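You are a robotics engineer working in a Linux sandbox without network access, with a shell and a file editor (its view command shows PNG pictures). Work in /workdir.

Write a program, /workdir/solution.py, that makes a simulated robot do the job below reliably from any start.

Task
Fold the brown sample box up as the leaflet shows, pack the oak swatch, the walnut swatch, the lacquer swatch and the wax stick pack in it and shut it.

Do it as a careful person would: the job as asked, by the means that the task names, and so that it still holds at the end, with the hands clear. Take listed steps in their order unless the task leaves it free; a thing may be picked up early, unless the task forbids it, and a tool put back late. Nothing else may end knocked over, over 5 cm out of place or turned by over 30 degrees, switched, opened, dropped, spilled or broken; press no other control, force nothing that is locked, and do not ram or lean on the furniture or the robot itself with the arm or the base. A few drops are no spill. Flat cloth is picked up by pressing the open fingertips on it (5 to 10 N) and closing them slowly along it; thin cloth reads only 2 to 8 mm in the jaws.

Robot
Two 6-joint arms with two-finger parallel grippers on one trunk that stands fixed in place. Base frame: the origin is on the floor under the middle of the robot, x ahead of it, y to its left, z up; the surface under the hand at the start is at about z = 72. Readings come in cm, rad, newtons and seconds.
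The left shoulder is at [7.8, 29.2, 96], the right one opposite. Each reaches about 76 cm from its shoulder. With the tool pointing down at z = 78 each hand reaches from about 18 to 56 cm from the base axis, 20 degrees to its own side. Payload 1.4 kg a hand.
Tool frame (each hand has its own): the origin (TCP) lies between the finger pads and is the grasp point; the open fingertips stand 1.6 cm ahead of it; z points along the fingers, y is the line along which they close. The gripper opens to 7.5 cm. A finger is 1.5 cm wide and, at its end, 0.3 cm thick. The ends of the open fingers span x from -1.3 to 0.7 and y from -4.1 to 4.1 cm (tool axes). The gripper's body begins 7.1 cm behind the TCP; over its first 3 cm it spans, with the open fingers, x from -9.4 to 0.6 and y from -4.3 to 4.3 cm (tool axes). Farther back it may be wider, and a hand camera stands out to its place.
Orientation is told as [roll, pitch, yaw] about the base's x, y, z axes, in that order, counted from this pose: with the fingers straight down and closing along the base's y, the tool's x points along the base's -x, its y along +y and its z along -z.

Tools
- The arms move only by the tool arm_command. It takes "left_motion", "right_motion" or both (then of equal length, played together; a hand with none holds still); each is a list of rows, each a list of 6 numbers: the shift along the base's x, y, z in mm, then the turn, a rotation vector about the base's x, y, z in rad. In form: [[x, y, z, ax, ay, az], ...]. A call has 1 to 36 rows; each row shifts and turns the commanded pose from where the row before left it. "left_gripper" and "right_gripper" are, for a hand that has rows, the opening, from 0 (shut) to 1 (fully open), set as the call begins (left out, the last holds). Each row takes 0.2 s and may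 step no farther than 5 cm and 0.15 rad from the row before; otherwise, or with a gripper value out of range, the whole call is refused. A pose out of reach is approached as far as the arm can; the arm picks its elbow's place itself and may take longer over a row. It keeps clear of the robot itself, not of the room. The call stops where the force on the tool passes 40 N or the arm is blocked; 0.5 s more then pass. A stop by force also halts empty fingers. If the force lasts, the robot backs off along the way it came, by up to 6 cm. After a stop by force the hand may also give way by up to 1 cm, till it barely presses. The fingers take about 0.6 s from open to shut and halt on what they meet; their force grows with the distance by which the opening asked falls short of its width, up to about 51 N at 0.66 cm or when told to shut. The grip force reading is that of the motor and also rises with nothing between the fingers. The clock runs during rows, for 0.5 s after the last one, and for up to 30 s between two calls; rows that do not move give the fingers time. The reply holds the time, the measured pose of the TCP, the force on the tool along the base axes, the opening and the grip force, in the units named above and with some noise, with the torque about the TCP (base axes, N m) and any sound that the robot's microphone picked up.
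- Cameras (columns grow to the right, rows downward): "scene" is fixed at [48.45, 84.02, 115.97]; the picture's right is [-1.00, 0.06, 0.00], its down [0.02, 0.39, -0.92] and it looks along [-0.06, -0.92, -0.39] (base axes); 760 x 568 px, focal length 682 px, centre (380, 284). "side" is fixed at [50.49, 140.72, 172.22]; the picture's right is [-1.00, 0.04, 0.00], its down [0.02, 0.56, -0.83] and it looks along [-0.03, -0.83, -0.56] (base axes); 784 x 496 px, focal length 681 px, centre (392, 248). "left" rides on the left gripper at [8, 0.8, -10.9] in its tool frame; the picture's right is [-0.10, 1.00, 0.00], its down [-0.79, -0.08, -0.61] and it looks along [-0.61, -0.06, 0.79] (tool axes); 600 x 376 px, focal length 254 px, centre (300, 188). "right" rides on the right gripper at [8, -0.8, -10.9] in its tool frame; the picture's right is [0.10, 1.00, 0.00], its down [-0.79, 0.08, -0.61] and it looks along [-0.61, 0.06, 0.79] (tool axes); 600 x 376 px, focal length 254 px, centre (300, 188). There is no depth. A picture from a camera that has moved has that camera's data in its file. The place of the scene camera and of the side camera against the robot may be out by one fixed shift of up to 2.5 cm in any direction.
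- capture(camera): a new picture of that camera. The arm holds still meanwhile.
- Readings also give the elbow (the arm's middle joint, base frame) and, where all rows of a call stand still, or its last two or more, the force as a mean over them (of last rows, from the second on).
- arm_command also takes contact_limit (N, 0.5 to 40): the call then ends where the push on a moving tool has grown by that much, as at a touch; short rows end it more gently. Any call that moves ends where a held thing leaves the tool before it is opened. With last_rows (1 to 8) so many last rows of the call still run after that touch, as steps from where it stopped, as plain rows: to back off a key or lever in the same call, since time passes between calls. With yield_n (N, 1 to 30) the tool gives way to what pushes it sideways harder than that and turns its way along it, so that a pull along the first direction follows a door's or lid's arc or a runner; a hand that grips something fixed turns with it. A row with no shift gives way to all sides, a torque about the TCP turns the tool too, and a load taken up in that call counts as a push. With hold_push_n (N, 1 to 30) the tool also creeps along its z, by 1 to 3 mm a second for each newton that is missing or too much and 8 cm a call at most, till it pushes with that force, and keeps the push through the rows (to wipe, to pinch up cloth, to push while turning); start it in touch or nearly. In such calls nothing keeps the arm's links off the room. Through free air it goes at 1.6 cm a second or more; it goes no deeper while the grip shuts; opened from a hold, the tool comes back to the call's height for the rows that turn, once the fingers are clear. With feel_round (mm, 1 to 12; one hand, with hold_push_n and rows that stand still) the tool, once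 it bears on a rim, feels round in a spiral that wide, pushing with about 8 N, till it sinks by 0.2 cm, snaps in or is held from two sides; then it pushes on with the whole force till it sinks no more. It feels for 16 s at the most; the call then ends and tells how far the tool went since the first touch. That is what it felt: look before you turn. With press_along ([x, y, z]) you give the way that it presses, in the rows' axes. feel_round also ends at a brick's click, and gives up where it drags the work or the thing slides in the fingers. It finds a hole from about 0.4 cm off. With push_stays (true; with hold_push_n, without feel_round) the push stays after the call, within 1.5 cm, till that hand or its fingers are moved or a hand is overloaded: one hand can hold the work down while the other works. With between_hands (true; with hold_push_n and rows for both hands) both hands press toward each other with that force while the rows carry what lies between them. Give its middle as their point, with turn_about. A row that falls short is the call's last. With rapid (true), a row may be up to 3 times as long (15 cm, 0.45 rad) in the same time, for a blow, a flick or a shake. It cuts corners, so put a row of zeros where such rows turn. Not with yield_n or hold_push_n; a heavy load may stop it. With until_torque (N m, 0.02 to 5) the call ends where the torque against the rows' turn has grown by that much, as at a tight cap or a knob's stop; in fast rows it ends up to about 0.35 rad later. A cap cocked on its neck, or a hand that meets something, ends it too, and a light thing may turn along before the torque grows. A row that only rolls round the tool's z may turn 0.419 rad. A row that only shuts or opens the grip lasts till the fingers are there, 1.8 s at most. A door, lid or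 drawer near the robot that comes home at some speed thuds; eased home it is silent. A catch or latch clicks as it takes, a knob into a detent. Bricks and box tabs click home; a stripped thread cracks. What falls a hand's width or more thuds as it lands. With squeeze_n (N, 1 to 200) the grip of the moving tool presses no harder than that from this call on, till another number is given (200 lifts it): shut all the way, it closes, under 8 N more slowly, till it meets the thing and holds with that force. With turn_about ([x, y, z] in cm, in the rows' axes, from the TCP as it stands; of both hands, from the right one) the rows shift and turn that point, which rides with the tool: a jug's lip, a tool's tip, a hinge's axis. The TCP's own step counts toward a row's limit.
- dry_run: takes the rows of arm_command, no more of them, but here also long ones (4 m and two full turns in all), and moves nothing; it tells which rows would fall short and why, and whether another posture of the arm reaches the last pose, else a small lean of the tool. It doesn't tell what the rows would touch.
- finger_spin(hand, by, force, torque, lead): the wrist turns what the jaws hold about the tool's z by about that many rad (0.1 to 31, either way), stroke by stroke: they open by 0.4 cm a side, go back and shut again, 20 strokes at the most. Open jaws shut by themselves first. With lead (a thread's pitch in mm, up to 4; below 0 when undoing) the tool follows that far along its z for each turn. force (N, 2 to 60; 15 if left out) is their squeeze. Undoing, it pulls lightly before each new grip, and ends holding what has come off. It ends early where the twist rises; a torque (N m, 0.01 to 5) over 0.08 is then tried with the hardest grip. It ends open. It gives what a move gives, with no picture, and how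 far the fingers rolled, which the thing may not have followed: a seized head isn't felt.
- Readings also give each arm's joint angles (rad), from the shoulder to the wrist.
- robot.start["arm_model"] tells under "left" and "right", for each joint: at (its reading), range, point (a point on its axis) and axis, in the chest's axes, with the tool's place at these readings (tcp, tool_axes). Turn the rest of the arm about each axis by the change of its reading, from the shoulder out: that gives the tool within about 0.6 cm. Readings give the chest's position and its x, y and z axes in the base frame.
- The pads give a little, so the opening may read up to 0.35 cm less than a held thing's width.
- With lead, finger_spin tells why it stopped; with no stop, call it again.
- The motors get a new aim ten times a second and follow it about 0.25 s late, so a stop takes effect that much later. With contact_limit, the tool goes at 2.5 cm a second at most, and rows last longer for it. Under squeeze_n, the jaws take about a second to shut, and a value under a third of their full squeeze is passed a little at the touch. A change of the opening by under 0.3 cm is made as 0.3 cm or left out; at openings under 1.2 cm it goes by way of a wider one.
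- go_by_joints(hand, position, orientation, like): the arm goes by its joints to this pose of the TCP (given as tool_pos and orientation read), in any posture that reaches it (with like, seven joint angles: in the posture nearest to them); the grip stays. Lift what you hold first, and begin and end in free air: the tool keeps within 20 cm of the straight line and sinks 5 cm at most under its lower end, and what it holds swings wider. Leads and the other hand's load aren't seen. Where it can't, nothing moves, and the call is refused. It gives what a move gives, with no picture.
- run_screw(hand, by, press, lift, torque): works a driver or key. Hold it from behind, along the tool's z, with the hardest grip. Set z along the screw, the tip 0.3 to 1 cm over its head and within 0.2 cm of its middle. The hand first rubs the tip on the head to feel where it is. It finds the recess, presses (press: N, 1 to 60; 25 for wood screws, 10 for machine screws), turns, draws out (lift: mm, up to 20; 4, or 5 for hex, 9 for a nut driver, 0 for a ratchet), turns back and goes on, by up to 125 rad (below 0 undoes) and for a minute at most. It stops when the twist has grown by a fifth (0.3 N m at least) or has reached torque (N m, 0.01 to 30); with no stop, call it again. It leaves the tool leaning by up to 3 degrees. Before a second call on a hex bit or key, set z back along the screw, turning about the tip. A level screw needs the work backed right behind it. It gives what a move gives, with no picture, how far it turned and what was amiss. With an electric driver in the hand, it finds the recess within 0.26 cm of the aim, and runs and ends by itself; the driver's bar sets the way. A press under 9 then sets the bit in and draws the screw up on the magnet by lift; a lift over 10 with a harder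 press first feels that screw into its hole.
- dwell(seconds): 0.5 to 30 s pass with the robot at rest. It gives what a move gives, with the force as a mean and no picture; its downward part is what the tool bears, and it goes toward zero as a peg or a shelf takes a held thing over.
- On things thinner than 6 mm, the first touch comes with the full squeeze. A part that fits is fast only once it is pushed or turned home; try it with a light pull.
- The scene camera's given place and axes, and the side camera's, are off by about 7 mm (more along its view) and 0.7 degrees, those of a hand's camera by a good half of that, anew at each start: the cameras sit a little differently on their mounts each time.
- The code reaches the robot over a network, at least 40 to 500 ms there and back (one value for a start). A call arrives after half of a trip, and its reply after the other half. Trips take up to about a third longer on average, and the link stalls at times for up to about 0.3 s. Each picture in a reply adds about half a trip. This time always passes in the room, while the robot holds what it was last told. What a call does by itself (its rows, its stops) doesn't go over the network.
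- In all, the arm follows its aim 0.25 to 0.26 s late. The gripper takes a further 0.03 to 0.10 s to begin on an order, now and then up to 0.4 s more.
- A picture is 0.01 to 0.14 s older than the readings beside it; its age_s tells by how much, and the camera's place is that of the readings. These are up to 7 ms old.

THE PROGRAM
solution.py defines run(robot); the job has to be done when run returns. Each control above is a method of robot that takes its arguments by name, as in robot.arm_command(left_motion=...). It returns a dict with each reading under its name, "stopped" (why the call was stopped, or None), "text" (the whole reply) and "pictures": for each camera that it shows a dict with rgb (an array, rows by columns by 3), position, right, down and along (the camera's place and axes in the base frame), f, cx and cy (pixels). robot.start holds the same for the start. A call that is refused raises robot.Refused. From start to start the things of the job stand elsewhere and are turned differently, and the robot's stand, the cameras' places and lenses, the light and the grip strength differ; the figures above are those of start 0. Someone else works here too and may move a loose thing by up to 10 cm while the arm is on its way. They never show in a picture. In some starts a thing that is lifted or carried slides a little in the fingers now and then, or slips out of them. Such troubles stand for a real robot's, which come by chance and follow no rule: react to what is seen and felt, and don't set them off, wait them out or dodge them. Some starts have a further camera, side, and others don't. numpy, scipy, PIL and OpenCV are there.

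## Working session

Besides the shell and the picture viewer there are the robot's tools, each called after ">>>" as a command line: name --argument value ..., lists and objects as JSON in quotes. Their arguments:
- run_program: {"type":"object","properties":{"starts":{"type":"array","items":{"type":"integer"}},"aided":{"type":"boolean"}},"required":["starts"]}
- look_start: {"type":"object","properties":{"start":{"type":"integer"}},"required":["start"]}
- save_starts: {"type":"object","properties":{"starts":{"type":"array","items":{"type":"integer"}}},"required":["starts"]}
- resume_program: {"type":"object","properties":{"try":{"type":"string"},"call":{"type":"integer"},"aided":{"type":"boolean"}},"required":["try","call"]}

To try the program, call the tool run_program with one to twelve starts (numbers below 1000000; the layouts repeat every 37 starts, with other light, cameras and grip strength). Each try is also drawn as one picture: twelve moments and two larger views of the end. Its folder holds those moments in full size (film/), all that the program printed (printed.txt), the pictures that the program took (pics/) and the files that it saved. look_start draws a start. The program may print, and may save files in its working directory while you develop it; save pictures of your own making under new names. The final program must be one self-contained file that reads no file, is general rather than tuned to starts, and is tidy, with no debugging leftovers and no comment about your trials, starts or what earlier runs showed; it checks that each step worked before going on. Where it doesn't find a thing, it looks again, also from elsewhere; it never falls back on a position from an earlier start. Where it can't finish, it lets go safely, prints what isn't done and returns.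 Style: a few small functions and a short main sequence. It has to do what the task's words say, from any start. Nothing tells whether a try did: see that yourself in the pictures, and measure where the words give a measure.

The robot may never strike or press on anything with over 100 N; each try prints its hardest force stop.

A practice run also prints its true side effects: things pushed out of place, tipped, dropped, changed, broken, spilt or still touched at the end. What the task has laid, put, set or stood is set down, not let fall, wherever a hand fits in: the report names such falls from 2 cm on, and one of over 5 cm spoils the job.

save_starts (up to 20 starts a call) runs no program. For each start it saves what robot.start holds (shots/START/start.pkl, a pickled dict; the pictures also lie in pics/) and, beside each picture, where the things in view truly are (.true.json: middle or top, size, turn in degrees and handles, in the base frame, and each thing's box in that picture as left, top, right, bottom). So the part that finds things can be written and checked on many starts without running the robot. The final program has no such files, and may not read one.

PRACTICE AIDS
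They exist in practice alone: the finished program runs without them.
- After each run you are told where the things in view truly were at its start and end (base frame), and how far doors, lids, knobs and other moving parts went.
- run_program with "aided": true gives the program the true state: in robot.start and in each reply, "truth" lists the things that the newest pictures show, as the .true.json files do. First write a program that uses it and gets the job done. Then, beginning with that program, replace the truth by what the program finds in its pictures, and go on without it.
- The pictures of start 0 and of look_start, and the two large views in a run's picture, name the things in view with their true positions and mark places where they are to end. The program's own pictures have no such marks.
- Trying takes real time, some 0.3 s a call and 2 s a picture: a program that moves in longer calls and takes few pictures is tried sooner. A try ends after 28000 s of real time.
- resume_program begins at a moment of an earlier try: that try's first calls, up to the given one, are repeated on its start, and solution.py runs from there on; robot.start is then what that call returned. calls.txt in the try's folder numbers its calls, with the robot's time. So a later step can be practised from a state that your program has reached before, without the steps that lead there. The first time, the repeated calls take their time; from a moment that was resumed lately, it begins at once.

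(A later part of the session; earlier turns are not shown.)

>>> run_program --starts '[99,109,110,111,112,113,114,115,116,117,118,119]'

```text
start 99: the program ran to its end; ended at 1929 s after 755 calls; force stops 1, the hardest at 40 N; side effects: none; picture: runs/079_start99/film.png
truly, at the start (base frame, cm): brown sample box middle [38.5, -23.5, 72.1], turned -118.0 degrees; oak swatch middle [51.7, 6.5, 72.9], turned 62.0 degrees; brown sample box inside top [38.6, -23.6, 72.3], turned -118.0 degrees; walnut swatch middle [33.9, 13.9, 72.9], turned 46.0 degrees; lacquer swatch middle [52.2, 18.8, 72.9], turned 88.0 degrees; wax stick pack middle [32.9, 1.1, 72.9], turned 118.0 degrees; brown sample box inner wall middle [25.0, -16.2, 72.1], turned to -0.0 degrees (shut 90.0, open 0.0); brown sample box wall top middle [27.3, -17.5, 72.1], turned to -0.0 degrees (shut 90.0, open 0.0); brown sample box left front ear middle [34.7, -9.0, 72.1], turned to -0.0 degrees (shut 90.0, open 0.0); brown sample box front wall middle [29.7, -18.8, 72.1], turned to -0.0 degrees (shut 90.0, open 0.0); brown sample box left side middle [43.7, -13.8, 72.1], turned to 0.0 degrees (shut 90.0, open 0.0); brown sample box right front ear middle [24.3, -28.4, 72.1], turned to -0.0 degrees (shut 90.0, open 0.0); brown sample box right side middle [33.3, -33.2, 72.1], turned to 0.0 degrees (shut 90.0, open 0.0); brown sample box left back ear middle [52.5, -18.6, 72.1], turned to 0.0 degrees (shut 90.0, open 0.0); brown sample box back wall middle [47.3, -28.3, 72.1], turned to -0.0 degrees (shut 90.0, open 0.0); brown sample box right back ear middle [42.0, -37.9, 72.1], turned to 0.0 degrees (shut 90.0, open 0.0)
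truly, at the end (base frame, cm): brown sample box middle [37.8, -8.8, 72.1], turned -162.0 degrees; oak swatch middle [43.0, -11.7, 73.2], turned 19.0 degrees; brown sample box inside top [37.9, -9.0, 72.3], turned -162.0 degrees; walnut swatch middle [36.3, -13.7, 73.2], turned 19.0 degrees; lacquer swatch middle [40.5, -5.8, 73.2], turned -72.0 degrees; wax stick pack middle [34.3, -8.4, 73.2], turned 18.0 degrees; brown sample box right back ear middle [34.5, -17.7, 74.5], turned to 89.4 degrees (shut 90.0, open 0.0); brown sample box right lid wing middle [30.5, -11.7, 74.8], turned to 102.2 degrees (shut 90.0, open 0.0); brown sample box right side middle [29.6, -11.5, 74.5], turned to 90.4 degrees (shut 90.0, open 0.0); brown sample box back wall middle [40.3, -16.2, 74.5], turned to 87.5 degrees (shut 90.0, open 0.0); brown sample box lid middle [38.0, -9.5, 76.5], turned to 95.0 degrees (shut 90.0, open 0.0); brown sample box left back ear middle [45.8, -13.9, 74.5], turned to 89.4 degrees (shut 90.0, open 0.0)
truly, parts that move: brown sample box inner wall turns from 90 (shut) to 0 (open) degrees: -0 at the start, -0.1 to 134.7 on the way, 91.7 at the end; brown sample box wall top turns from 90 (shut) to 0 (open) degrees: -0 at the start, -0.5 to 89 on the way, 87.5 at the end; brown sample box left front ear turns from 90 (shut) to 0 (open) degrees: -0 at the start, -23.5 to 148.8 on the way, 89.6 at the end; brown sample box front wall turns from 90 (shut) to 0 (open) degrees: -0 at the start, -0.2 to 90.6 on the way, 89.4 at the end; brown sample box left side turns from 90 (shut) to 0 (open) degrees: 0 at the start, 0 to 146.2 on the way, 89.7 at the end; brown sample box right front ear turns from 90 (shut) to 0 (open) degrees: -0 at the start, -38.7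 to 150 on the way, 89.6 at the end; brown sample box right side turns from 90 (shut) to 0 (open) degrees: 0 at the start, 0 to 150.7 on the way, 90.4 at the end; brown sample box left back ear turns from 90 (shut) to 0 (open) degrees: 0 at the start, -23.9 to 149.7 on the way, 89.4 at the end
The box is folded, packed and shut.

start 109: the program ran to its end; ended at 1958 s after 730 calls; force stops 0; side effects: none; picture: runs/079_start109/film.png
truly, at the start (base frame, cm): brown sample box middle [46.4, -17.5, 72.1], turned -139.0 degrees; oak swatch middle [72.1, 26.6, 72.9], turned 166.0 degrees; brown sample box inside top [46.5, -17.7, 72.3], turned -139.0 degrees; walnut swatch middle [69.8, 10.8, 72.9], turned 86.0 degrees; lacquer swatch middle [52.0, 1.4, 72.9], turned 55.0 degrees; wax stick pack middle [56.9, 22.3, 72.9], turned 33.0 degrees; brown sample box inner wall middle [36.3, -5.9, 72.1], turned to 0.0 degrees (shut 90.0, open 0.0); brown sample box right front ear middle [31.4, -17.0, 72.1], turned to -0.0 degrees (shut 90.0, open 0.0); brown sample box wall top middle [38.0, -7.9, 72.1], turned to -0.0 degrees (shut 90.0, open 0.0); brown sample box front wall middle [39.8, -10.0, 72.1], turned to -0.0 degrees (shut 90.0, open 0.0); brown sample box right side middle [38.0, -24.8, 72.1], turned to 0.0 degrees (shut 90.0, open 0.0); brown sample box left front ear middle [48.0, -2.6, 72.1], turned to -0.0 degrees (shut 90.0, open 0.0); brown sample box left side middle [54.7, -10.3, 72.1], turned to 0.0 degrees (shut 90.0, open 0.0); brown sample box right back ear middle [44.6, -32.3, 72.1], turned to 0.0 degrees (shut 90.0, open 0.0); brown sample box back wall middle [52.9, -25.1, 72.1], turned to -0.0 degrees (shut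 90.0, open 0.0)
truly, at the end (base frame, cm): brown sample box middle [39.9, -10.8, 72.1], turned -167.0 degrees; oak swatch middle [44.2, -14.1, 73.2], turned 104.0 degrees; brown sample box inside top [40.0, -10.9, 72.3], turned -167.0 degrees; walnut swatch middle [38.0, -15.6, 73.2], turned 13.0 degrees; lacquer swatch middle [42.7, -8.4, 73.2], turned 13.0 degrees; wax stick pack middle [36.8, -10.1, 73.2], turned 13.0 degrees; brown sample box right back ear middle [35.8, -19.2, 74.4], turned to 89.5 degrees (shut 90.0, open 0.0); watch pillow middle [10.6, -62.9, 73.9], turned -45.0 degrees; brown sample box right lid wing middle [32.4, -12.9, 74.8], turned to 100.6 degrees (shut 90.0, open 0.0); brown sample box right side middle [31.6, -12.6, 74.5], turned to 91.6 degrees (shut 90.0, open 0.0); brown sample box back wall middle [41.6, -18.3, 74.5], turned to 87.5 degrees (shut 90.0, open 0.0); brown sample box lid middle [40.1, -11.4, 76.6], turned to 94.6 degrees (shut 90.0, open 0.0); long divider middle [-0.5, -64.2, 74.7], turned -45.0 degrees; brown sample box left back ear middle [47.4, -16.6, 74.5], turned to 89.4 degrees (shut 90.0, open 0.0); brown sample box right front ear middle [32.8, -4.8, 74.4], turned to 89.6 degrees (shut 90.0, open 0.0)
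truly, parts that move: brown sample box inner wall turns from 90 (shut) to 0 (open) degrees: 0 at the start, 0 to 132.7 on the way, 98.4 at the end; brown sample box right front ear turns from 90 (shut) to 0 (open) degrees: -0 at the start, -29 to 149.6 on the way, 89.6 at the end; brown sample box wall top turns from 90 (shut) to 0 (open) degrees: -0 at the start, -0.3 to 82.2 on the way, 80.6 at the end; brown sample box front wall turns from 90 (shut) to 0 (open) degrees: -0 at the start, -0.2 to 90.6 on the way, 89.5 at the end; brown sample box right side turns from 90 (shut) to 0 (open) degrees: 0 at the start, 0 to 148.5 on the way, 91.6 at the end; brown sample box left front ear turns from 90 (shut) to 0 (open) degrees: -0 at the start, -28.5 to 142.5 on the way, 89.6 at the end; brown sample box left side turns from 90 (shut) to 0 (open) degrees: 0 at the start, 0 to 148.4 on the way, 89.7 at the end; brown sample box right back ear turns from 90 (shut) to 0 (open) degrees: 0 at the start, -29.6 to 150.1 on the way, 89.5 at the end
The box is folded, packed and shut.

start 110: the program ran to its end; ended at 1868 s after 812 calls; force stops 0; side effects: none; picture: runs/079_start110/film.png
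truly, at the start (base frame, cm): brown sample box middle [43.1, -22.5, 72.1], turned -143.0 degrees; oak swatch middle [44.5, 17.9, 72.9], turned -96.0 degrees; brown sample box inside top [43.2, -22.6, 72.3], turned -143.0 degrees; walnut swatch middle [51.9, 10.8, 72.9], turned 41.0 degrees; lacquer swatch middle [48.1, 0.5, 72.9], turned 4.0 degrees; wax stick pack middle [59.2, 14.0, 72.9], turned -43.0 degrees; brown sample box right front ear middle [28.1, -20.9, 72.1], turned to -0.0 degrees (shut 90.0, open 0.0); brown sample box front wall middle [37.0, -14.4, 72.1], turned to -0.0 degrees (shut 90.0, open 0.0); brown sample box right side middle [34.3, -29.1, 72.1], turned to 0.0 degrees (shut 90.0, open 0.0); brown sample box wall top middle [35.4, -12.3, 72.1], turned to -0.0 degrees (shut 90.0, open 0.0); brown sample box inner wall middle [33.8, -10.2, 72.1], turned to 0.0 degrees (shut 90.0, open 0.0); brown sample box right back ear middle [40.3, -37.0, 72.1], turned to 0.0 degrees (shut 90.0, open 0.0); brown sample box left front ear middle [45.7, -7.7, 72.1], turned to -0.0 degrees (shut 90.0, open 0.0); brown sample box back wall middle [49.1, -30.5, 72.1], turned to -0.0 degrees (shut 90.0, open 0.0); brown sample box left side middle [51.9, -15.8, 72.1], turned to 0.0 degrees (shut 90.0, open 0.0); brown sample box left back ear middle [57.8, -23.8, 72.1], turned to 0.0 degrees (shut 90.0, open 0.0)
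truly, at the end (base frame, cm): brown sample box middle [39.9, -8.8, 72.1], turned -165.0 degrees; oak swatch middle [44.4, -11.9, 73.2], turned -165.0 degrees; brown sample box inside top [40.0, -9.0, 72.3], turned -165.0 degrees; walnut swatch middle [38.1, -13.3, 73.2], turned 15.0 degrees; lacquer swatch middle [42.8, -6.2, 73.2], turned 16.0 degrees; wax stick pack middle [36.3, -7.6, 73.2], turned -75.0 degrees; brown sample box right back ear middle [36.0, -17.4, 74.5], turned to 89.5 degrees (shut 90.0, open 0.0); brown sample box right lid wing middle [32.5, -11.2, 74.8], turned to 102.6 degrees (shut 90.0, open 0.0); watch pillow middle [3.5, -62.9, 73.9], turned -45.0 degrees; brown sample box back wall middle [41.9, -16.3, 74.5], turned to 87.5 degrees (shut 90.0, open 0.0); brown sample box right side middle [31.6, -11.0, 74.5], turned to 90.7 degrees (shut 90.0, open 0.0); brown sample box lid middle [40.1, -9.5, 76.5], turned to 94.8 degrees (shut 90.0, open 0.0); brown sample box left back ear middle [47.6, -14.4, 74.5], turned to 89.4 degrees (shut 90.0, open 0.0)
truly, parts that move: brown sample box right front ear turns from 90 (shut) to 0 (open) degrees: -0 at the start, -76.1 to 148.1 on the way, 89.6 at the end; brown sample box front wall turns from 90 (shut) to 0 (open) degrees: -0 at the start, -0.1 to 90.6 on the way, 89.4 at the end; brown sample box right side turns from 90 (shut) to 0 (open) degrees: 0 at the start, 0 to 160 on the way, 90.7 at the end; brown sample box wall top turns from 90 (shut) to 0 (open) degrees: -0 at the start, -0.2 to 94.4 on the way, 92.4 at the end; brown sample box inner wall turns from 90 (shut) to 0 (open) degrees: 0 at the start, -0.4 to 138.3 on the way, 86.7 at the end; brown sample box right back ear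 turns from 90 (shut) to 0 (open) degrees: 0 at the start, -76.1 to 148.9 on the way, 89.5 at the end; brown sample box left front ear turns from 90 (shut) to 0 (open) degrees: -0 at the start, -28.8 to 143.1 on the way, 89.6 at the end; brown sample box back wall turns from 90 (shut) to 0 (open) degrees: -0 at the start, -1.1 to 90.5 on the way, 87.5 at the end
The box is folded, packed and shut.

start 111: the program ran to its end; ended at 2492 s after 1054 calls; force stops 2, the hardest at 40 N; side effects: none; picture: runs/079_start111/film.png
truly, at the start (base frame, cm): brown sample box middle [30.3, -16.4, 72.1], turned -151.0 degrees; oak swatch middle [46.5, 10.3, 72.9], turned -82.0 degrees; brown sample box inside top [30.4, -16.5, 72.3], turned -151.0 degrees; walnut swatch middle [52.3, 24.5, 72.9], turned 78.0 degrees; lacquer swatch middle [55.9, 7.0, 72.9], turned -88.0 degrees; wax stick pack middle [33.9, 9.0, 72.9], turned 120.0 degrees; brown sample box front wall middle [25.5, -7.6, 72.1], turned to -0.0 degrees (shut 90.0, open 0.0); brown sample box wall top middle [24.2, -5.2, 72.1], turned to -0.0 degrees (shut 90.0, open 0.0); brown sample box inner wall middle [22.9, -2.9, 72.1], turned to 0.0 degrees (shut 90.0, open 0.0); brown sample box left front ear middle [35.0, -2.1, 72.1], turned to -0.0 degrees (shut 90.0, open 0.0); brown sample box right front ear middle [15.7, -12.6, 72.1], turned to -0.0 degrees (shut 90.0, open 0.0); brown sample box left side middle [39.9, -11.1, 72.1], turned to 0.0 degrees (shut 90.0, open 0.0); brown sample box right side middle [20.6, -21.6, 72.1], turned to 0.0 degrees (shut 90.0, open 0.0); brown sample box back wall middle [35.1, -25.2, 72.1], turned to -0.0 degrees (shut 90.0, open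 0.0); brown sample box left back ear middle [44.7, -19.9, 72.1], turned to 0.0 degrees (shut 90.0, open 0.0); brown sample box right back ear middle [25.4, -30.4, 72.1], turned to 0.0 degrees (shut 90.0, open 0.0)
truly, at the end (base frame, cm): brown sample box middle [37.7, -11.1, 72.1], turned 175.0 degrees; oak swatch middle [40.7, -15.2, 73.2], turned 85.0 degrees; brown sample box inside top [37.7, -11.3, 72.3], turned 175.0 degrees; walnut swatch middle [33.3, -15.1, 73.2], turned -6.0 degrees; lacquer swatch middle [42.4, -8.5, 73.2], turned 175.0 degrees; wax stick pack middle [34.8, -9.7, 73.2], turned 174.0 degrees; brown sample box right back ear middle [31.1, -17.9, 74.5], turned to 89.4 degrees (shut 90.0, open 0.0); brown sample box back wall middle [37.1, -18.8, 74.5], turned to 87.5 degrees (shut 90.0, open 0.0); brown sample box left back ear middle [43.1, -18.9, 74.5], turned to 89.4 degrees (shut 90.0, open 0.0); brown sample box right lid wing middle [29.9, -10.9, 74.8], turned to 102.1 degrees (shut 90.0, open 0.0); brown sample box lid middle [37.7, -11.8, 76.5], turned to 94.9 degrees (shut 90.0, open 0.0); brown sample box right side middle [29.1, -10.4, 74.5], turned to 89.7 degrees (shut 90.0, open 0.0); brown sample box left lid wing middle [45.7, -12.3, 74.7], turned to 94.3 degrees (shut 90.0, open 0.0); brown sample box left side middle [46.3, -11.8, 74.5], turned to 90.4 degrees (shut 90.0, open 0.0)
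truly, parts that move: brown sample box front wall turns from 90 (shut) to 0 (open) degrees: -0 at the start, -0.1 to 91 on the way, 89.5 at the end; brown sample box wall top turns from 90 (shut) to 0 (open) degrees: -0 at the start, -0.2 to 81.3 on the way, 79.1 at the end; brown sample box inner wall turns from 90 (shut) to 0 (open) degrees: 0 at the start, -0.3 to 133.3 on the way, 99.8 at the end; brown sample box left front ear turns from 90 (shut) to 0 (open) degrees: -0 at the start, -27.3 to 149.4 on the way, 89.6 at the end; brown sample box right front ear turns from 90 (shut) to 0 (open) degrees: -0 at the start, -19.5 to 148.6 on the way, 89.6 at the end; brown sample box left side turns from 90 (shut) to 0 (open) degrees: 0 at the start, 0 to 147.5 on the way, 90.4 at the end; brown sample box right side turns from 90 (shut) to 0 (open) degrees: 0 at the start, 0 to 143.3 on the way, 89.7 at the end; brown sample box back wall turns from 90 (shut) to 0 (open) degrees: -0 at the start, -0.9 to 90.6 on the way, 87.5 at the end
The box is folded, packed and shut.

start 112: the program ran to its end; ended at 1827 s after 709 calls; force stops 0; side effects: none; picture: runs/079_start112/film.png
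truly, at the start (base frame, cm): brown sample box middle [34.5, -20.5, 72.1], turned -125.0 degrees; oak swatch middle [60.4, 4.7, 72.9], turned -34.0 degrees; brown sample box inside top [34.7, -20.6, 72.3], turned -125.0 degrees; walnut swatch middle [33.7, 3.0, 72.9], turned -25.0 degrees; lacquer swatch middle [47.8, -4.5, 72.9], turned 89.0 degrees; wax stick pack middle [51.1, 3.4, 72.9], turned -147.0 degrees; brown sample box right side middle [28.2, -29.5, 72.1], turned to 0.0 degrees (shut 90.0, open 0.0); brown sample box back wall middle [42.8, -26.2, 72.1], turned to -0.0 degrees (shut 90.0, open 0.0); brown sample box right back ear middle [36.4, -35.2, 72.1], turned to 0.0 degrees (shut 90.0, open 0.0); brown sample box front wall middle [26.3, -14.7, 72.1], turned to -0.0 degrees (shut 90.0, open 0.0); brown sample box right front ear middle [19.8, -23.7, 72.1], turned to -0.0 degrees (shut 90.0, open 0.0); brown sample box left side middle [40.8, -11.4, 72.1], turned to 0.0 degrees (shut 90.0, open 0.0); brown sample box wall top middle [24.1, -13.2, 72.1], turned to -0.0 degrees (shut 90.0, open 0.0); brown sample box left back ear middle [49.0, -17.1, 72.1], turned to 0.0 degrees (shut 90.0, open 0.0); brown sample box lid middle [50.5, -31.6, 72.1], turned to 0.0 degrees (shut 90.0, open 0.0); brown sample box inner wall middle [21.9, -11.7, 72.1], turned to 0.0 degrees (shut 90.0, open 0.0)
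truly, at the end (base frame, cm): brown sample box middle [39.0, -11.0, 72.1], turned -165.0 degrees; oak swatch middle [43.7, -14.3, 73.2], turned -73.0 degrees; brown sample box inside top [39.0, -11.2, 72.3], turned -165.0 degrees; walnut swatch middle [37.3, -15.7, 73.2], turned 15.0 degrees; lacquer swatch middle [41.9, -8.6, 73.2], turned 16.0 degrees; wax stick pack middle [35.5, -10.4, 73.2], turned 15.0 degrees; brown sample box right back ear middle [35.1, -19.7, 74.5], turned to 89.4 degrees (shut 90.0, open 0.0); brown sample box right lid wing middle [31.5, -13.6, 74.7], turned to 101.3 degrees (shut 90.0, open 0.0); brown sample box right side middle [30.6, -13.4, 74.5], turned to 89.7 degrees (shut 90.0, open 0.0); brown sample box back wall middle [41.0, -18.5, 74.5], turned to 87.5 degrees (shut 90.0, open 0.0); brown sample box lid middle [39.2, -11.7, 76.5], turned to 95.1 degrees (shut 90.0, open 0.0); brown sample box left back ear middle [46.7, -16.5, 74.5], turned to 89.5 degrees (shut 90.0, open 0.0); brown sample box right front ear middle [31.5, -5.5, 74.5], turned to 89.6 degrees (shut 90.0, open 0.0); watch pillow middle [0.0, -66.5, 73.9], turned -45.0 degrees
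truly, parts that move: brown sample box right side turns from 90 (shut) to 0 (open) degrees: 0 at the start, 0 to 148 on the way, 89.7 at the end; brown sample box back wall turns from 90 (shut) to 0 (open) degrees: -0 at the start, -1.3 to 90.5 on the way, 87.5 at the end; brown sample box right back ear turns from 90 (shut) to 0 (open) degrees: 0 at the start, -27.8 to 148.9 on the way, 89.4 at the end; brown sample box front wall turns from 90 (shut) to 0 (open) degrees: -0 at the start, -0.1 to 90.6 on the way, 89.5 at the end; brown sample box right front ear turns from 90 (shut) to 0 (open) degrees: -0 at the start, -27.8 to 149.2 on the way, 89.6 at the end; brown sample box left side turns from 90 (shut) to 0 (open) degrees: 0 at the start, 0 to 150 on the way, 89.7 at the end; brown sample box wall top turns from 90 (shut) to 0 (open) degrees: -0 at the start, -0.2 to 82.6 on the way, 81.2 at the end; brown sample box left back ear turns from 90 (shut) to 0 (open) degrees: 0 at the start, -36.6 to 149.3 on the way, 89.5 at the end
The box is folded, packed and shut.

start 113: the program ran to its end; ended at 1985 s after 855 calls; force stops 0; side effects: none; picture: runs/079_start113/film.png
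truly, at the start (base frame, cm): brown sample box middle [41.5, -23.7, 72.1], turned -161.0 degrees; oak swatch middle [59.1, -11.3, 72.9], turned -165.0 degrees; brown sample box inside top [41.5, -23.9, 72.3], turned -161.0 degrees; walnut swatch middle [51.6, 2.6, 72.9], turned -120.0 degrees; lacquer swatch middle [53.7, 14.9, 72.9], turned -144.0 degrees; wax stick pack middle [69.0, 4.1, 72.9], turned -138.0 degrees; brown sample box right front ear middle [27.8, -17.6, 72.1], turned to -0.0 degrees (shut 90.0, open 0.0); brown sample box wall top middle [37.4, -11.7, 72.1], turned to -0.0 degrees (shut 90.0, open 0.0); brown sample box front wall middle [38.3, -14.3, 72.1], turned to -0.0 degrees (shut 90.0, open 0.0); brown sample box inner wall middle [36.5, -9.2, 72.1], turned to 0.0 degrees (shut 90.0, open 0.0); brown sample box right side middle [31.1, -27.3, 72.1], turned to 0.0 degrees (shut 90.0, open 0.0); brown sample box left front ear middle [48.6, -10.5, 72.1], turned to -0.0 degrees (shut 90.0, open 0.0); brown sample box right back ear middle [34.3, -36.7, 72.1], turned to 0.0 degrees (shut 90.0, open 0.0); brown sample box left side middle [51.9, -20.2, 72.1], turned to 0.0 degrees (shut 90.0, open 0.0); brown sample box back wall middle [44.7, -33.2, 72.1], turned to -0.0 degrees (shut 90.0, open 0.0); brown sample box left back ear middle [55.1, -29.6, 72.1], turned to 0.0 degrees (shut 90.0, open 0.0)
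truly, at the end (base frame, cm): brown sample box middle [40.0, -13.4, 72.1], turned -174.0 degrees; oak swatch middle [43.6, -17.2, 73.2], turned -175.0 degrees; brown sample box inside top [40.0, -13.6, 72.3], turned -174.0 degrees; walnut swatch middle [37.5, -17.6, 73.2], turned -175.0 degrees; lacquer swatch middle [42.9, -11.4, 73.2], turned -174.0 degrees; wax stick pack middle [36.7, -12.0, 73.2], turned -174.0 degrees; brown sample box right back ear middle [34.7, -21.3, 74.5], turned to 89.4 degrees (shut 90.0, open 0.0); brown sample box back wall middle [40.8, -21.1, 74.5], turned to 87.5 degrees (shut 90.0, open 0.0); brown sample box right lid wing middle [32.2, -14.7, 74.8], turned to 101.8 degrees (shut 90.0, open 0.0); brown sample box right side middle [31.3, -14.3, 74.5], turned to 89.7 degrees (shut 90.0, open 0.0); brown sample box lid middle [40.0, -14.1, 76.5], turned to 94.9 degrees (shut 90.0, open 0.0); brown sample box left back ear middle [46.7, -20.1, 74.5], turned to 89.4 degrees (shut 90.0, open 0.0); brown sample box right front ear middle [33.5, -6.7, 74.5], turned to 89.6 degrees (shut 90.0, open 0.0); brown sample box wall top middle [39.2, -6.1, 76.9], turned to 82.8 degrees (shut 90.0, open 0.0); watch pillow middle [-4.2, -62.2, 73.9], turned -45.0 degrees; brown sample box left lid wing middle [47.9, -13.1, 74.8], turned to 99.6 degrees (shut 90.0, open 0.0)
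truly, parts that move: brown sample box right front ear turns from 90 (shut) to 0 (open) degrees: -0 at the start, -12.8 to 149.1 on the way, 89.6 at the end; brown sample box wall top turns from 90 (shut) to 0 (open) degrees: -0 at the start, -0 to 84.6 on the way, 82.8 at the end; brown sample box front wall turns from 90 (shut) to 0 (open) degrees: -0 at the start, -0.2 to 90.7 on the way, 89.4 at the end; brown sample box inner wall turns from 90 (shut) to 0 (open) degrees: 0 at the start, 0 to 127.5 on the way, 96.3 at the end; brown sample box right side turns from 90 (shut) to 0 (open) degrees: 0 at the start, 0 to 140.6 on the way, 89.7 at the end; brown sample box left front ear turns from 90 (shut) to 0 (open) degrees: -0 at the start, -43 to 141.4 on the way, 89.6 at the end; brown sample box right back ear turns from 90 (shut) to 0 (open) degrees: 0 at the start, -12.8 to 148.3 on the way, 89.4 at the end; brown sample box left side turns from 90 (shut) to 0 (open) degrees: 0 at the start, 0 to 151.8 on the way, 89.7 at the end
The box is folded, packed and shut.

start 114: the program ran to its end; ended at 1770 s after 781 calls; force stops 0; side effects: none; picture: runs/079_start114/film.png
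truly, at the start (base frame, cm): brown sample box middle [40.6, -13.2, 72.1], turned -169.0 degrees; oak swatch middle [52.2, 12.4, 72.9], turned -77.0 degrees; brown sample box inside top [40.7, -13.4, 72.3], turned -169.0 degrees; walnut swatch middle [67.7, 2.5, 72.9], turned 32.0 degrees; lacquer swatch middle [61.1, -7.3, 72.9], turned -154.0 degrees; wax stick pack middle [74.2, 13.6, 72.9], turned -176.0 degrees; brown sample box inner wall middle [37.7, 1.8, 72.1], turned to -0.0 degrees (shut 90.0, open 0.0); brown sample box right side middle [29.8, -15.3, 72.1], turned to 0.0 degrees (shut 90.0, open 0.0); brown sample box wall top middle [38.2, -0.8, 72.1], turned to -0.0 degrees (shut 90.0, open 0.0); brown sample box right front ear middle [27.9, -5.3, 72.1], turned to -0.0 degrees (shut 90.0, open 0.0); brown sample box right back ear middle [31.8, -25.1, 72.1], turned to 0.0 degrees (shut 90.0, open 0.0); brown sample box front wall middle [38.7, -3.4, 72.1], turned to -0.0 degrees (shut 90.0, open 0.0); brown sample box back wall middle [42.6, -23.1, 72.1], turned to -0.0 degrees (shut 90.0, open 0.0); brown sample box left front ear middle [49.5, -1.1, 72.1], turned to -0.0 degrees (shut 90.0, open 0.0); brown sample box right lid wing middle [34.6, -34.6, 72.1], turned to 0.0 degrees (shut 90.0, open 0.0); brown sample box left side middle [51.5, -11.1, 72.1], turned to 0.0 degrees (shut 90.0, open 0.0)
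truly, at the end (base frame, cm): brown sample box middle [38.6, -11.8, 72.1], turned -168.0 degrees; oak swatch middle [43.2, -15.2, 73.2], turned -169.0 degrees; brown sample box inside top [38.6, -12.0, 72.3], turned -168.0 degrees; walnut swatch middle [36.2, -15.9, 73.2], turned 12.0 degrees; lacquer swatch middle [41.7, -9.5, 73.2], turned 10.0 degrees; wax stick pack middle [80.8, 21.1, 72.9], turned -174.0 degrees; brown sample box right lid wing middle [34.3, -30.0, 80.2], turned to 100.6 degrees (shut 90.0, open 0.0); brown sample box lid flap middle [43.2, -34.3, 84.2], turned to 78.5 degrees (shut 90.0, open 0.0); brown sample box lid middle [42.1, -29.1, 78.6], turned to -0.2 degrees (shut 90.0, open 0.0); brown sample box right back ear middle [34.1, -20.4, 74.5], turned to 86.2 degrees (shut 90.0, open 0.0); brown sample box left lid wing middle [49.7, -26.8, 80.2], turned to 99.4 degrees (shut 90.0, open 0.0); watch pillow middle [6.4, -58.7, 73.9], turned -45.0 degrees; brown sample box back wall middle [40.5, -21.3, 73.4], turned to 32.9 degrees (shut 90.0, open 0.0); brown sample box right side middle [30.0, -13.6, 74.5], turned to 88.9 degrees (shut 90.0, open 0.0); watch pillow middle [14.1, -66.5, 73.9], turned -45.0 degrees; brown sample box left back ear middle [46.0, -17.9, 74.5], turned to 87.7 degrees (shut 90.0, open 0.0)
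truly, parts that move: brown sample box inner wall turns from 90 (shut) to 0 (open) degrees: -0 at the start, -0 to 133.7 on the way, 96.1 at the end; brown sample box right side turns from 90 (shut) to 0 (open) degrees: 0 at the start, 0 to 137.9 on the way, 88.9 at the end; brown sample box wall top turns from 90 (shut) to 0 (open) degrees: -0 at the start, -0 to 84.5 on the way, 83 at the end; brown sample box right front ear turns from 90 (shut) to 0 (open) degrees: -0 at the start, -7 to 147.8 on the way, 89.6 at the end; brown sample box right back ear turns from 90 (shut) to 0 (open) degrees: 0 at the start, -7 to 147.5 on the way, 86.2 at the end; brown sample box front wall turns from 90 (shut) to 0 (open) degrees: -0 at the start, -0.2 to 90.7 on the way, 89.4 at the end; brown sample box back wall turns from 90 (shut) to 0 (open) degrees: -0 at the start, -1.3 to 73.4 on the way, 32.9 at the end; brown sample box left front ear turns from 90 (shut) to 0 (open) degrees: -0 at the start, -40.4 to 137.8 on the way, 89.6 at the end
Stopped: the wax stick pack is out of reach. Not done: pack the swatches and the wax stick pack; shut the lid.

start 115: the program ran to its end; ended at 1908 s after 872 calls; force stops 1, the hardest at 40 N; side effects: none; picture: runs/079_start115/film.png
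truly, at the start (base frame, cm): brown sample box middle [47.2, -16.2, 72.1], turned -135.0 degrees; oak swatch middle [67.3, 16.9, 72.9], turned 127.0 degrees; brown sample box inside top [47.3, -16.3, 72.3], turned -135.0 degrees; walnut swatch middle [76.0, 13.6, 72.9], turned -105.0 degrees; lacquer swatch middle [65.3, 1.6, 72.9], turned -121.0 degrees; wax stick pack middle [57.0, 17.4, 72.9], turned -14.0 degrees; brown sample box right front ear middle [32.1, -16.8, 72.1], turned to -0.0 degrees (shut 90.0, open 0.0); brown sample box front wall middle [40.0, -9.1, 72.1], turned to -0.0 degrees (shut 90.0, open 0.0); brown sample box wall top middle [38.1, -7.3, 72.1], turned to -0.0 degrees (shut 90.0, open 0.0); brown sample box inner wall middle [36.3, -5.4, 72.1], turned to 0.0 degrees (shut 90.0, open 0.0); brown sample box right side middle [39.4, -24.0, 72.1], turned to 0.0 degrees (shut 90.0, open 0.0); brown sample box left front ear middle [47.6, -1.2, 72.1], turned to -0.0 degrees (shut 90.0, open 0.0); brown sample box left side middle [54.9, -8.4, 72.1], turned to 0.0 degrees (shut 90.0, open 0.0); brown sample box right back ear middle [46.5, -31.0, 72.1], turned to 0.0 degrees (shut 90.0, open 0.0); brown sample box back wall middle [54.3, -23.3, 72.1], turned to -0.0 degrees (shut 90.0, open 0.0); brown sample box left back ear middle [62.0, -15.4, 72.1], turned to 0.0 degrees (shut 90.0, open 0.0)
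truly, at the end (base frame, cm): brown sample box middle [39.9, -11.0, 72.1], turned -167.0 degrees; oak swatch middle [43.8, -13.7, 73.2], turned 13.0 degrees; brown sample box inside top [40.0, -11.1, 72.3], turned -167.0 degrees; walnut swatch middle [76.0, 13.6, 72.9], turned -105.0 degrees; lacquer swatch middle [59.7, 9.5, 72.9], turned -114.0 degrees; wax stick pack middle [47.8, 9.2, 72.9], turned -29.0 degrees; brown sample box right lid wing middle [36.0, -28.9, 80.6], turned to 101.5 degrees (shut 90.0, open 0.0); brown sample box lid flap middle [45.0, -32.8, 84.9], turned to 77.0 degrees (shut 90.0, open 0.0); brown sample box lid middle [43.9, -27.9, 79.0], turned to -0.2 degrees (shut 90.0, open 0.0); brown sample box right back ear middle [35.8, -19.6, 74.5], turned to 87.1 degrees (shut 90.0, open 0.0); watch pillow middle [6.4, -58.7, 73.9], turned -45.0 degrees; brown sample box left lid wing middle [51.5, -25.3, 80.6], turned to 93.8 degrees (shut 90.0, open 0.0); watch pillow middle [14.1, -66.5, 73.9], turned -45.0 degrees; brown sample box right side middle [31.5, -12.9, 74.5], turned to 90.2 degrees (shut 90.0, open 0.0); brown sample box back wall middle [42.1, -20.3, 73.5], turned to 35.3 degrees (shut 90.0, open 0.0); brown sample box left back ear middle [47.5, -16.8, 74.5], turned to 87.8 degrees (shut 90.0, open 0.0)
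truly, parts that move: brown sample box right front ear turns from 90 (shut) to 0 (open) degrees: -0 at the start, -21.5 to 149.8 on the way, 89.6 at the end; brown sample box front wall turns from 90 (shut) to 0 (open) degrees: -0 at the start, -0.1 to 90.6 on the way, 89.5 at the end; brown sample box wall top turns from 90 (shut) to 0 (open) degrees: -0 at the start, -0.3 to 81.1 on the way, 79.4 at the end; brown sample box inner wall turns from 90 (shut) to 0 (open) degrees: 0 at the start, -0.1 to 128.5 on the way, 99.5 at the end; brown sample box right side turns from 90 (shut) to 0 (open) degrees: 0 at the start, 0 to 143.8 on the way, 90.2 at the end; brown sample box left front ear turns from 90 (shut) to 0 (open) degrees: -0 at the start, -35.9 to 149.5 on the way, 89.6 at the end; brown sample box left side turns from 90 (shut) to 0 (open) degrees: 0 at the start, 0 to 150 on the way, 89.1 at the end; brown sample box right back ear turns from 90 (shut) to 0 (open) degrees: 0 at the start, -21.5 to 148.9 on the way, 87.1 at the end
Stopped: a pose was out of reach. Not done: pack the swatches and the wax stick pack; shut the lid.

start 116: the program ran to its end; ended at 191 s after 102 calls; force stops 0; side effects: none; picture: runs/079_start116/film.png
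truly, at the start (base frame, cm): brown sample box middle [50.5, -28.6, 72.1], turned -138.0 degrees; oak swatch middle [49.5, 0.0, 72.9], turned 42.0 degrees; brown sample box inside top [50.6, -28.8, 72.3], turned -138.0 degrees; walnut swatch middle [59.4, 9.2, 72.9], turned -100.0 degrees; lacquer swatch middle [59.1, -2.7, 72.9], turned 119.0 degrees; wax stick pack middle [45.1, 6.7, 72.9], turned 152.0 degrees; brown sample box right front ear middle [35.4, -28.4, 72.1], turned to -0.0 degrees (shut 90.0, open 0.0); brown sample box inner wall middle [40.2, -17.2, 72.1], turned to 0.0 degrees (shut 90.0, open 0.0); brown sample box wall top middle [41.9, -19.2, 72.1], turned to -0.0 degrees (shut 90.0, open 0.0); brown sample box front wall middle [43.7, -21.2, 72.1], turned to -0.0 degrees (shut 90.0, open 0.0); brown sample box right side middle [42.3, -36.0, 72.1], turned to 0.0 degrees (shut 90.0, open 0.0); brown sample box left front ear middle [51.8, -13.7, 72.1], turned to -0.0 degrees (shut 90.0, open 0.0); brown sample box right back ear middle [49.0, -43.4, 72.1], turned to 0.0 degrees (shut 90.0, open 0.0); brown sample box left side middle [58.6, -21.2, 72.1], turned to 0.0 degrees (shut 90.0, open 0.0); brown sample box back wall middle [57.2, -36.1, 72.1], turned to -0.0 degrees (shut 90.0, open 0.0); brown sample box left back ear middle [65.3, -28.6, 72.1], turned to 0.0 degrees (shut 90.0, open 0.0)
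truly, at the end (base frame, cm): brown sample box middle [50.5, -28.6, 72.1], turned -138.0 degrees; oak swatch middle [50.3, 13.0, 72.9], turned 67.0 degrees; brown sample box inside top [50.6, -28.8, 72.3], turned -138.0 degrees; walnut swatch middle [59.4, 9.2, 72.9], turned -100.0 degrees; lacquer swatch middle [60.2, -4.0, 72.9], turned 124.0 degrees; wax stick pack middle [41.6, -60.0, 72.9], turned 50.0 degrees; brown sample box right front ear middle [35.4, -28.4, 72.1], turned to -0.0 degrees (shut 90.0, open 0.0); brown sample box right side middle [42.3, -36.0, 72.1], turned to 0.0 degrees (shut 90.0, open 0.0); brown sample box right back ear middle [49.0, -43.4, 72.1], turned to 0.0 degrees (shut 90.0, open 0.0); watch pillow middle [2.8, -62.2, 73.9], turned -45.0 degrees; brown sample box front wall middle [43.7, -21.2, 72.1], turned to -0.0 degrees (shut 90.0, open 0.0); brown sample box wall top middle [41.9, -19.2, 72.1], turned to -0.0 degrees (shut 90.0, open 0.0); brown sample box inner wall middle [40.2, -17.2, 72.1], turned to 0.0 degrees (shut 90.0, open 0.0); watch pillow middle [10.6, -70.0, 73.9], turned -45.0 degrees; brown sample box back wall middle [57.2, -36.1, 72.1], turned to -0.0 degrees (shut 90.0, open 0.0)
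truly, parts that move: brown sample box right front ear turns from 90 (shut) to 0 (open) degrees: -0 at the start, -0 to -0 on the way, -0 at the end; brown sample box inner wall turns from 90 (shut) to 0 (open) degrees: 0 at the start, 0 to 0 on the way, 0 at the end; brown sample box wall top turns from 90 (shut) to 0 (open) degrees: -0 at the start, -0 to -0 on the way, -0 at the end; brown sample box front wall turns from 90 (shut) to 0 (open) degrees: -0 at the start, -0 to -0 on the way, -0 at the end; brown sample box right side turns from 90 (shut) to 0 (open) degrees: 0 at the start, 0 to 0 on the way, 0 at the end; brown sample box left front ear turns from 90 (shut) to 0 (open) degrees: -0 at the start, -0 to -0 on the way, -0 at the end; brown sample box right back ear turns from 90 (shut) to 0 (open) degrees: 0 at the start, 0 to 0 on the way, 0 at the end; brown sample box left side turns from 90 (shut) to 0 (open) degrees: 0 at the start, 0 to 0 on the way, 0 at the end
Stopped: a pose was out of reach. Not done: make room round the box; fold up the sides; fold in the ears; fold up and lock the front wall; fold the lid's flaps; pack the swatches and the wax stick pack; shut the lid.

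start 117: the program ran to its end; ended at 1929 s after 740 calls; force stops 0; side effects: none; picture: runs/079_start117/film.png
truly, at the start (base frame, cm): brown sample box middle [41.7, -16.2, 72.1], turned -112.0 degrees; oak swatch middle [34.0, 10.8, 72.9], turned 131.0 degrees; brown sample box inside top [41.9, -16.3, 72.3], turned -112.0 degrees; walnut swatch middle [49.8, 22.9, 72.9], turned 145.0 degrees; lacquer swatch middle [47.8, 4.9, 72.9], turned 121.0 degrees; wax stick pack middle [59.3, -1.7, 72.9], turned -31.0 degrees; brown sample box wall top middle [29.9, -11.5, 72.1], turned to -0.0 degrees (shut 90.0, open 0.0); brown sample box front wall middle [32.4, -12.5, 72.1], turned to -0.0 degrees (shut 90.0, open 0.0); brown sample box inner wall middle [27.5, -10.5, 72.1], turned to -0.0 degrees (shut 90.0, open 0.0); brown sample box right front ear middle [28.1, -22.6, 72.1], turned to -0.0 degrees (shut 90.0, open 0.0); brown sample box left front ear middle [36.3, -2.2, 72.1], turned to -0.0 degrees (shut 90.0, open 0.0); brown sample box right side middle [37.6, -26.4, 72.1], turned to 0.0 degrees (shut 90.0, open 0.0); brown sample box left side middle [45.8, -6.0, 72.1], turned to 0.0 degrees (shut 90.0, open 0.0); brown sample box back wall middle [51.0, -20.0, 72.1], turned to -0.0 degrees (shut 90.0, open 0.0); brown sample box right back ear middle [46.9, -30.1, 72.1], turned to 0.0 degrees (shut 90.0, open 0.0); brown sample box left back ear middle [55.1, -9.7, 72.1], turned to 0.0 degrees (shut 90.0, open 0.0)
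truly, at the end (base frame, cm): brown sample box middle [34.5, -13.3, 72.1], turned -163.0 degrees; oak swatch middle [38.8, -16.1, 73.2], turned -164.0 degrees; brown sample box inside top [34.5, -13.4, 72.3], turned -163.0 degrees; walnut swatch middle [32.9, -17.9, 73.2], turned 17.0 degrees; lacquer swatch middle [37.3, -10.5, 73.2], turned 17.0 degrees; wax stick pack middle [31.0, -12.6, 73.2], turned -163.0 degrees; brown sample box right back ear middle [30.9, -22.0, 74.5], turned to 89.4 degrees (shut 90.0, open 0.0); brown sample box back wall middle [36.7, -20.7, 74.5], turned to 87.5 degrees (shut 90.0, open 0.0); brown sample box right lid wing middle [27.1, -16.0, 74.8], turned to 100.7 degrees (shut 90.0, open 0.0); brown sample box right side middle [26.2, -15.8, 74.5], turned to 89.7 degrees (shut 90.0, open 0.0); brown sample box lid middle [34.7, -13.9, 76.5], turned to 94.9 degrees (shut 90.0, open 0.0); brown sample box left back ear middle [42.4, -18.6, 74.5], turned to 89.4 degrees (shut 90.0, open 0.0); brown sample box right front ear middle [26.9, -7.9, 74.5], turned to 89.6 degrees (shut 90.0, open 0.0); brown sample box wall top middle [32.4, -6.2, 76.8], turned to 91.0 degrees (shut 90.0, open 0.0); brown sample box lid flap middle [32.6, -7.0, 74.3], turned to 84.7 degrees (shut 90.0, open 0.0); brown sample box left lid wing middle [42.5, -11.3, 74.7], turned to 87.8 degrees (shut 90.0, open 0.0)
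truly, parts that move: brown sample box wall top turns from 90 (shut) to 0 (open) degrees: -0 at the start, -0.2 to 92.8 on the way, 91 at the end; brown sample box front wall turns from 90 (shut) to 0 (open) degrees: -0 at the start, -0.5 to 90.6 on the way, 89.4 at the end; brown sample box inner wall turns from 90 (shut) to 0 (open) degrees: -0 at the start, -0.1 to 126.1 on the way, 88.1 at the end; brown sample box right front ear turns from 90 (shut) to 0 (open) degrees: -0 at the start, -28.2 to 149.3 on the way, 89.6 at the end; brown sample box left front ear turns from 90 (shut) to 0 (open) degrees: -0 at the start, -22.7 to 149.5 on the way, 89.6 at the end; brown sample box right side turns from 90 (shut) to 0 (open) degrees: 0 at the start, 0 to 147.9 on the way, 89.7 at the end; brown sample box left side turns from 90 (shut) to 0 (open) degrees: 0 at the start, 0 to 145.9 on the way, 89.7 at the end; brown sample box back wall turns from 90 (shut) to 0 (open) degrees: -0 at the start, -1 to 90.5 on the way, 87.5 at the end
The box is folded, packed and shut.

start 118: the program ran to its end; ended at 1942 s after 792 calls; force stops 0; side effects: none; picture: runs/079_start118/film.png
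truly, at the start (base frame, cm): brown sample box middle [41.5, -21.0, 72.1], turned -70.0 degrees; oak swatch middle [33.2, 4.2, 72.9], turned 159.0 degrees; brown sample box inside top [41.7, -21.0, 72.3], turned -70.0 degrees; walnut swatch middle [52.3, 11.4, 72.9], turned 175.0 degrees; lacquer swatch middle [55.3, 19.8, 72.9], turned -71.0 degrees; wax stick pack middle [45.4, 4.1, 72.9], turned -176.0 degrees; brown sample box front wall middle [32.1, -24.5, 72.1], turned to -0.0 degrees (shut 90.0, open 0.0); brown sample box left front ear middle [28.2, -14.2, 72.1], turned to -0.0 degrees (shut 90.0, open 0.0); brown sample box wall top middle [29.6, -25.4, 72.1], turned to -0.0 degrees (shut 90.0, open 0.0); brown sample box left side middle [37.8, -10.7, 72.1], turned to 0.0 degrees (shut 90.0, open 0.0); brown sample box inner wall middle [27.1, -26.3, 72.1], turned to -0.0 degrees (shut 90.0, open 0.0); brown sample box right front ear middle [35.7, -34.9, 72.1], turned to -0.0 degrees (shut 90.0, open 0.0); brown sample box right side middle [45.3, -31.4, 72.1], turned to 0.0 degrees (shut 90.0, open 0.0); brown sample box back wall middle [51.0, -17.6, 72.1], turned to -0.0 degrees (shut 90.0, open 0.0); brown sample box left back ear middle [47.2, -7.3, 72.1], turned to 0.0 degrees (shut 90.0, open 0.0); brown sample box right back ear middle [54.7, -28.0, 72.1], turned to 0.0 degrees (shut 90.0, open 0.0)
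truly, at the end (base frame, cm): brown sample box middle [38.9, -11.7, 72.1], turned -166.0 degrees; oak swatch middle [43.3, -15.6, 73.2], turned 106.0 degrees; brown sample box inside top [39.0, -11.8, 72.3], turned -166.0 degrees; walnut swatch middle [36.2, -16.6, 73.2], turned -166.0 degrees; lacquer swatch middle [41.4, -9.3, 73.2], turned -167.0 degrees; wax stick pack middle [35.4, -10.9, 73.2], turned 14.0 degrees; brown sample box right back ear middle [34.9, -20.3, 74.5], turned to 89.4 degrees (shut 90.0, open 0.0); brown sample box right lid wing middle [31.5, -14.0, 74.9], turned to 102.2 degrees (shut 90.0, open 0.0); brown sample box right side middle [30.6, -13.8, 74.5], turned to 90.3 degrees (shut 90.0, open 0.0); brown sample box back wall middle [40.8, -19.2, 74.5], turned to 87.4 degrees (shut 90.0, open 0.0); brown sample box lid middle [39.1, -12.4, 76.7], turned to 93.7 degrees (shut 90.0, open 0.0); brown sample box left back ear middle [46.6, -17.3, 74.5], turned to 89.4 degrees (shut 90.0, open 0.0); brown sample box right front ear middle [31.6, -5.9, 74.5], turned to 89.6 degrees (shut 90.0, open 0.0); brown sample box wall top middle [37.1, -4.5, 76.9], turned to 83.0 degrees (shut 90.0, open 0.0)
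truly, parts that move: brown sample box front wall turns from 90 (shut) to 0 (open) degrees: -0 at the start, -0.1 to 90.6 on the way, 89.4 at the end; brown sample box left front ear turns from 90 (shut) to 0 (open) degrees: -0 at the start, -23.2 to 141.5 on the way, 89.6 at the end; brown sample box wall top turns from 90 (shut) to 0 (open) degrees: -0 at the start, -3.4 to 84.6 on the way, 83 at the end; brown sample box left side turns from 90 (shut) to 0 (open) degrees: 0 at the start, 0 to 146.1 on the way, 89.6 at the end; brown sample box inner wall turns from 90 (shut) to 0 (open) degrees: -0 at the start, -0 to 127.3 on the way, 96.1 at the end; brown sample box right front ear turns from 90 (shut) to 0 (open) degrees: -0 at the start, -40.1 to 149.3 on the way, 89.6 at the end; brown sample box right side turns from 90 (shut) to 0 (open) degrees: 0 at the start, 0 to 151 on the way, 90.3 at the end; brown sample box back wall turns from 90 (shut) to 0 (open) degrees: -0 at the start, -1.3 to 90.5 on the way, 87.4 at the end
The box is folded, packed and shut.

start 119: the program ran to its end; ended at 1893 s after 845 calls; force stops 1, the hardest at 42 N; side effects: none; picture: runs/079_start119/film.png
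truly, at the start (base frame, cm): brown sample box middle [33.8, -24.8, 72.1], turned -122.0 degrees; oak swatch middle [51.4, 5.6, 72.9], turned 78.0 degrees; brown sample box inside top [33.9, -24.9, 72.3], turned -122.0 degrees; walnut swatch middle [70.4, 5.6, 72.9], turned 103.0 degrees; lacquer swatch middle [45.9, -8.6, 72.9], turned 109.0 degrees; wax stick pack middle [57.0, -13.6, 72.9], turned 79.0 degrees; brown sample box front wall middle [25.3, -19.4, 72.1], turned to -0.0 degrees (shut 90.0, open 0.0); brown sample box left side middle [39.7, -15.5, 72.1], turned to 0.0 degrees (shut 90.0, open 0.0); brown sample box wall top middle [23.0, -18.0, 72.1], turned to -0.0 degrees (shut 90.0, open 0.0); brown sample box left front ear middle [31.0, -10.0, 72.1], turned to -0.0 degrees (shut 90.0, open 0.0); brown sample box back wall middle [42.2, -30.2, 72.1], turned to -0.0 degrees (shut 90.0, open 0.0); brown sample box right side middle [27.8, -34.1, 72.1], turned to 0.0 degrees (shut 90.0, open 0.0); brown sample box inner wall middle [20.8, -16.6, 72.1], turned to 0.0 degrees (shut 90.0, open 0.0); brown sample box left back ear middle [48.1, -20.9, 72.1], turned to 0.0 degrees (shut 90.0, open 0.0); brown sample box right front ear middle [19.2, -28.6, 72.1], turned to -0.0 degrees (shut 90.0, open 0.0); brown sample box right back ear middle [36.3, -39.4, 72.1], turned to 0.0 degrees (shut 90.0, open 0.0)
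truly, at the end (base frame, cm): brown sample box middle [39.2, -9.9, 72.1], turned -165.0 degrees; oak swatch middle [43.5, -13.4, 73.2], turned 15.0 degrees; brown sample box inside top [39.3, -10.1, 72.3], turned -165.0 degrees; walnut swatch middle [37.7, -14.5, 73.2], turned 15.0 degrees; lacquer swatch middle [42.4, -8.0, 73.2], turned 15.0 degrees; wax stick pack middle [57.0, -13.6, 72.9], turned 79.0 degrees; brown sample box right lid wing middle [36.1, -28.2, 80.3], turned to 102.3 degrees (shut 90.0, open 0.0); brown sample box lid flap middle [45.2, -31.9, 84.4], turned to 78.3 degrees (shut 90.0, open 0.0); brown sample box lid middle [43.8, -26.8, 78.7], turned to -0.2 degrees (shut 90.0, open 0.0); brown sample box right back ear middle [35.4, -18.6, 74.5], turned to 87.4 degrees (shut 90.0, open 0.0); brown sample box left lid wing middle [51.4, -24.0, 80.4], turned to 94.7 degrees (shut 90.0, open 0.0); brown sample box right side middle [30.9, -12.1, 74.5], turned to 90.3 degrees (shut 90.0, open 0.0); brown sample box back wall middle [41.7, -19.2, 73.5], turned to 33.6 degrees (shut 90.0, open 0.0); brown sample box left back ear middle [47.0, -15.6, 74.5], turned to 85.2 degrees (shut 90.0, open 0.0); watch pillow middle [3.5, -70.0, 73.9], turned -45.0 degrees
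truly, parts that move: brown sample box front wall turns from 90 (shut) to 0 (open) degrees: -0 at the start, -0.1 to 90.6 on the way, 89.4 at the end; brown sample box left side turns from 90 (shut) to 0 (open) degrees: 0 at the start, 0 to 149 on the way, 90 at the end; brown sample box wall top turns from 90 (shut) to 0 (open) degrees: -0 at the start, -1.2 to 86 on the way, 84.3 at the end; brown sample box left front ear turns from 90 (shut) to 0 (open) degrees: -0 at the start, -31.3 to 150 on the way, 89.6 at the end; brown sample box back wall turns from 90 (shut) to 0 (open) degrees: -0 at the start, -0.9 to 75.8 on the way, 33.6 at the end; brown sample box right side turns from 90 (shut) to 0 (open) degrees: 0 at the start, 0 to 150.9 on the way, 90.3 at the end; brown sample box inner wall turns from 90 (shut) to 0 (open) degrees: 0 at the start, -0.1 to 138.8 on the way, 94.8 at the end; brown sample box left back ear turns from 90 (shut) to 0 (open) degrees: 0 at the start, -32 to 148.6 on the way, 85.2 at the end
Stopped: the wax stick pack is out of reach. Not done: pack the swatches and the wax stick pack; shut the lid.
```

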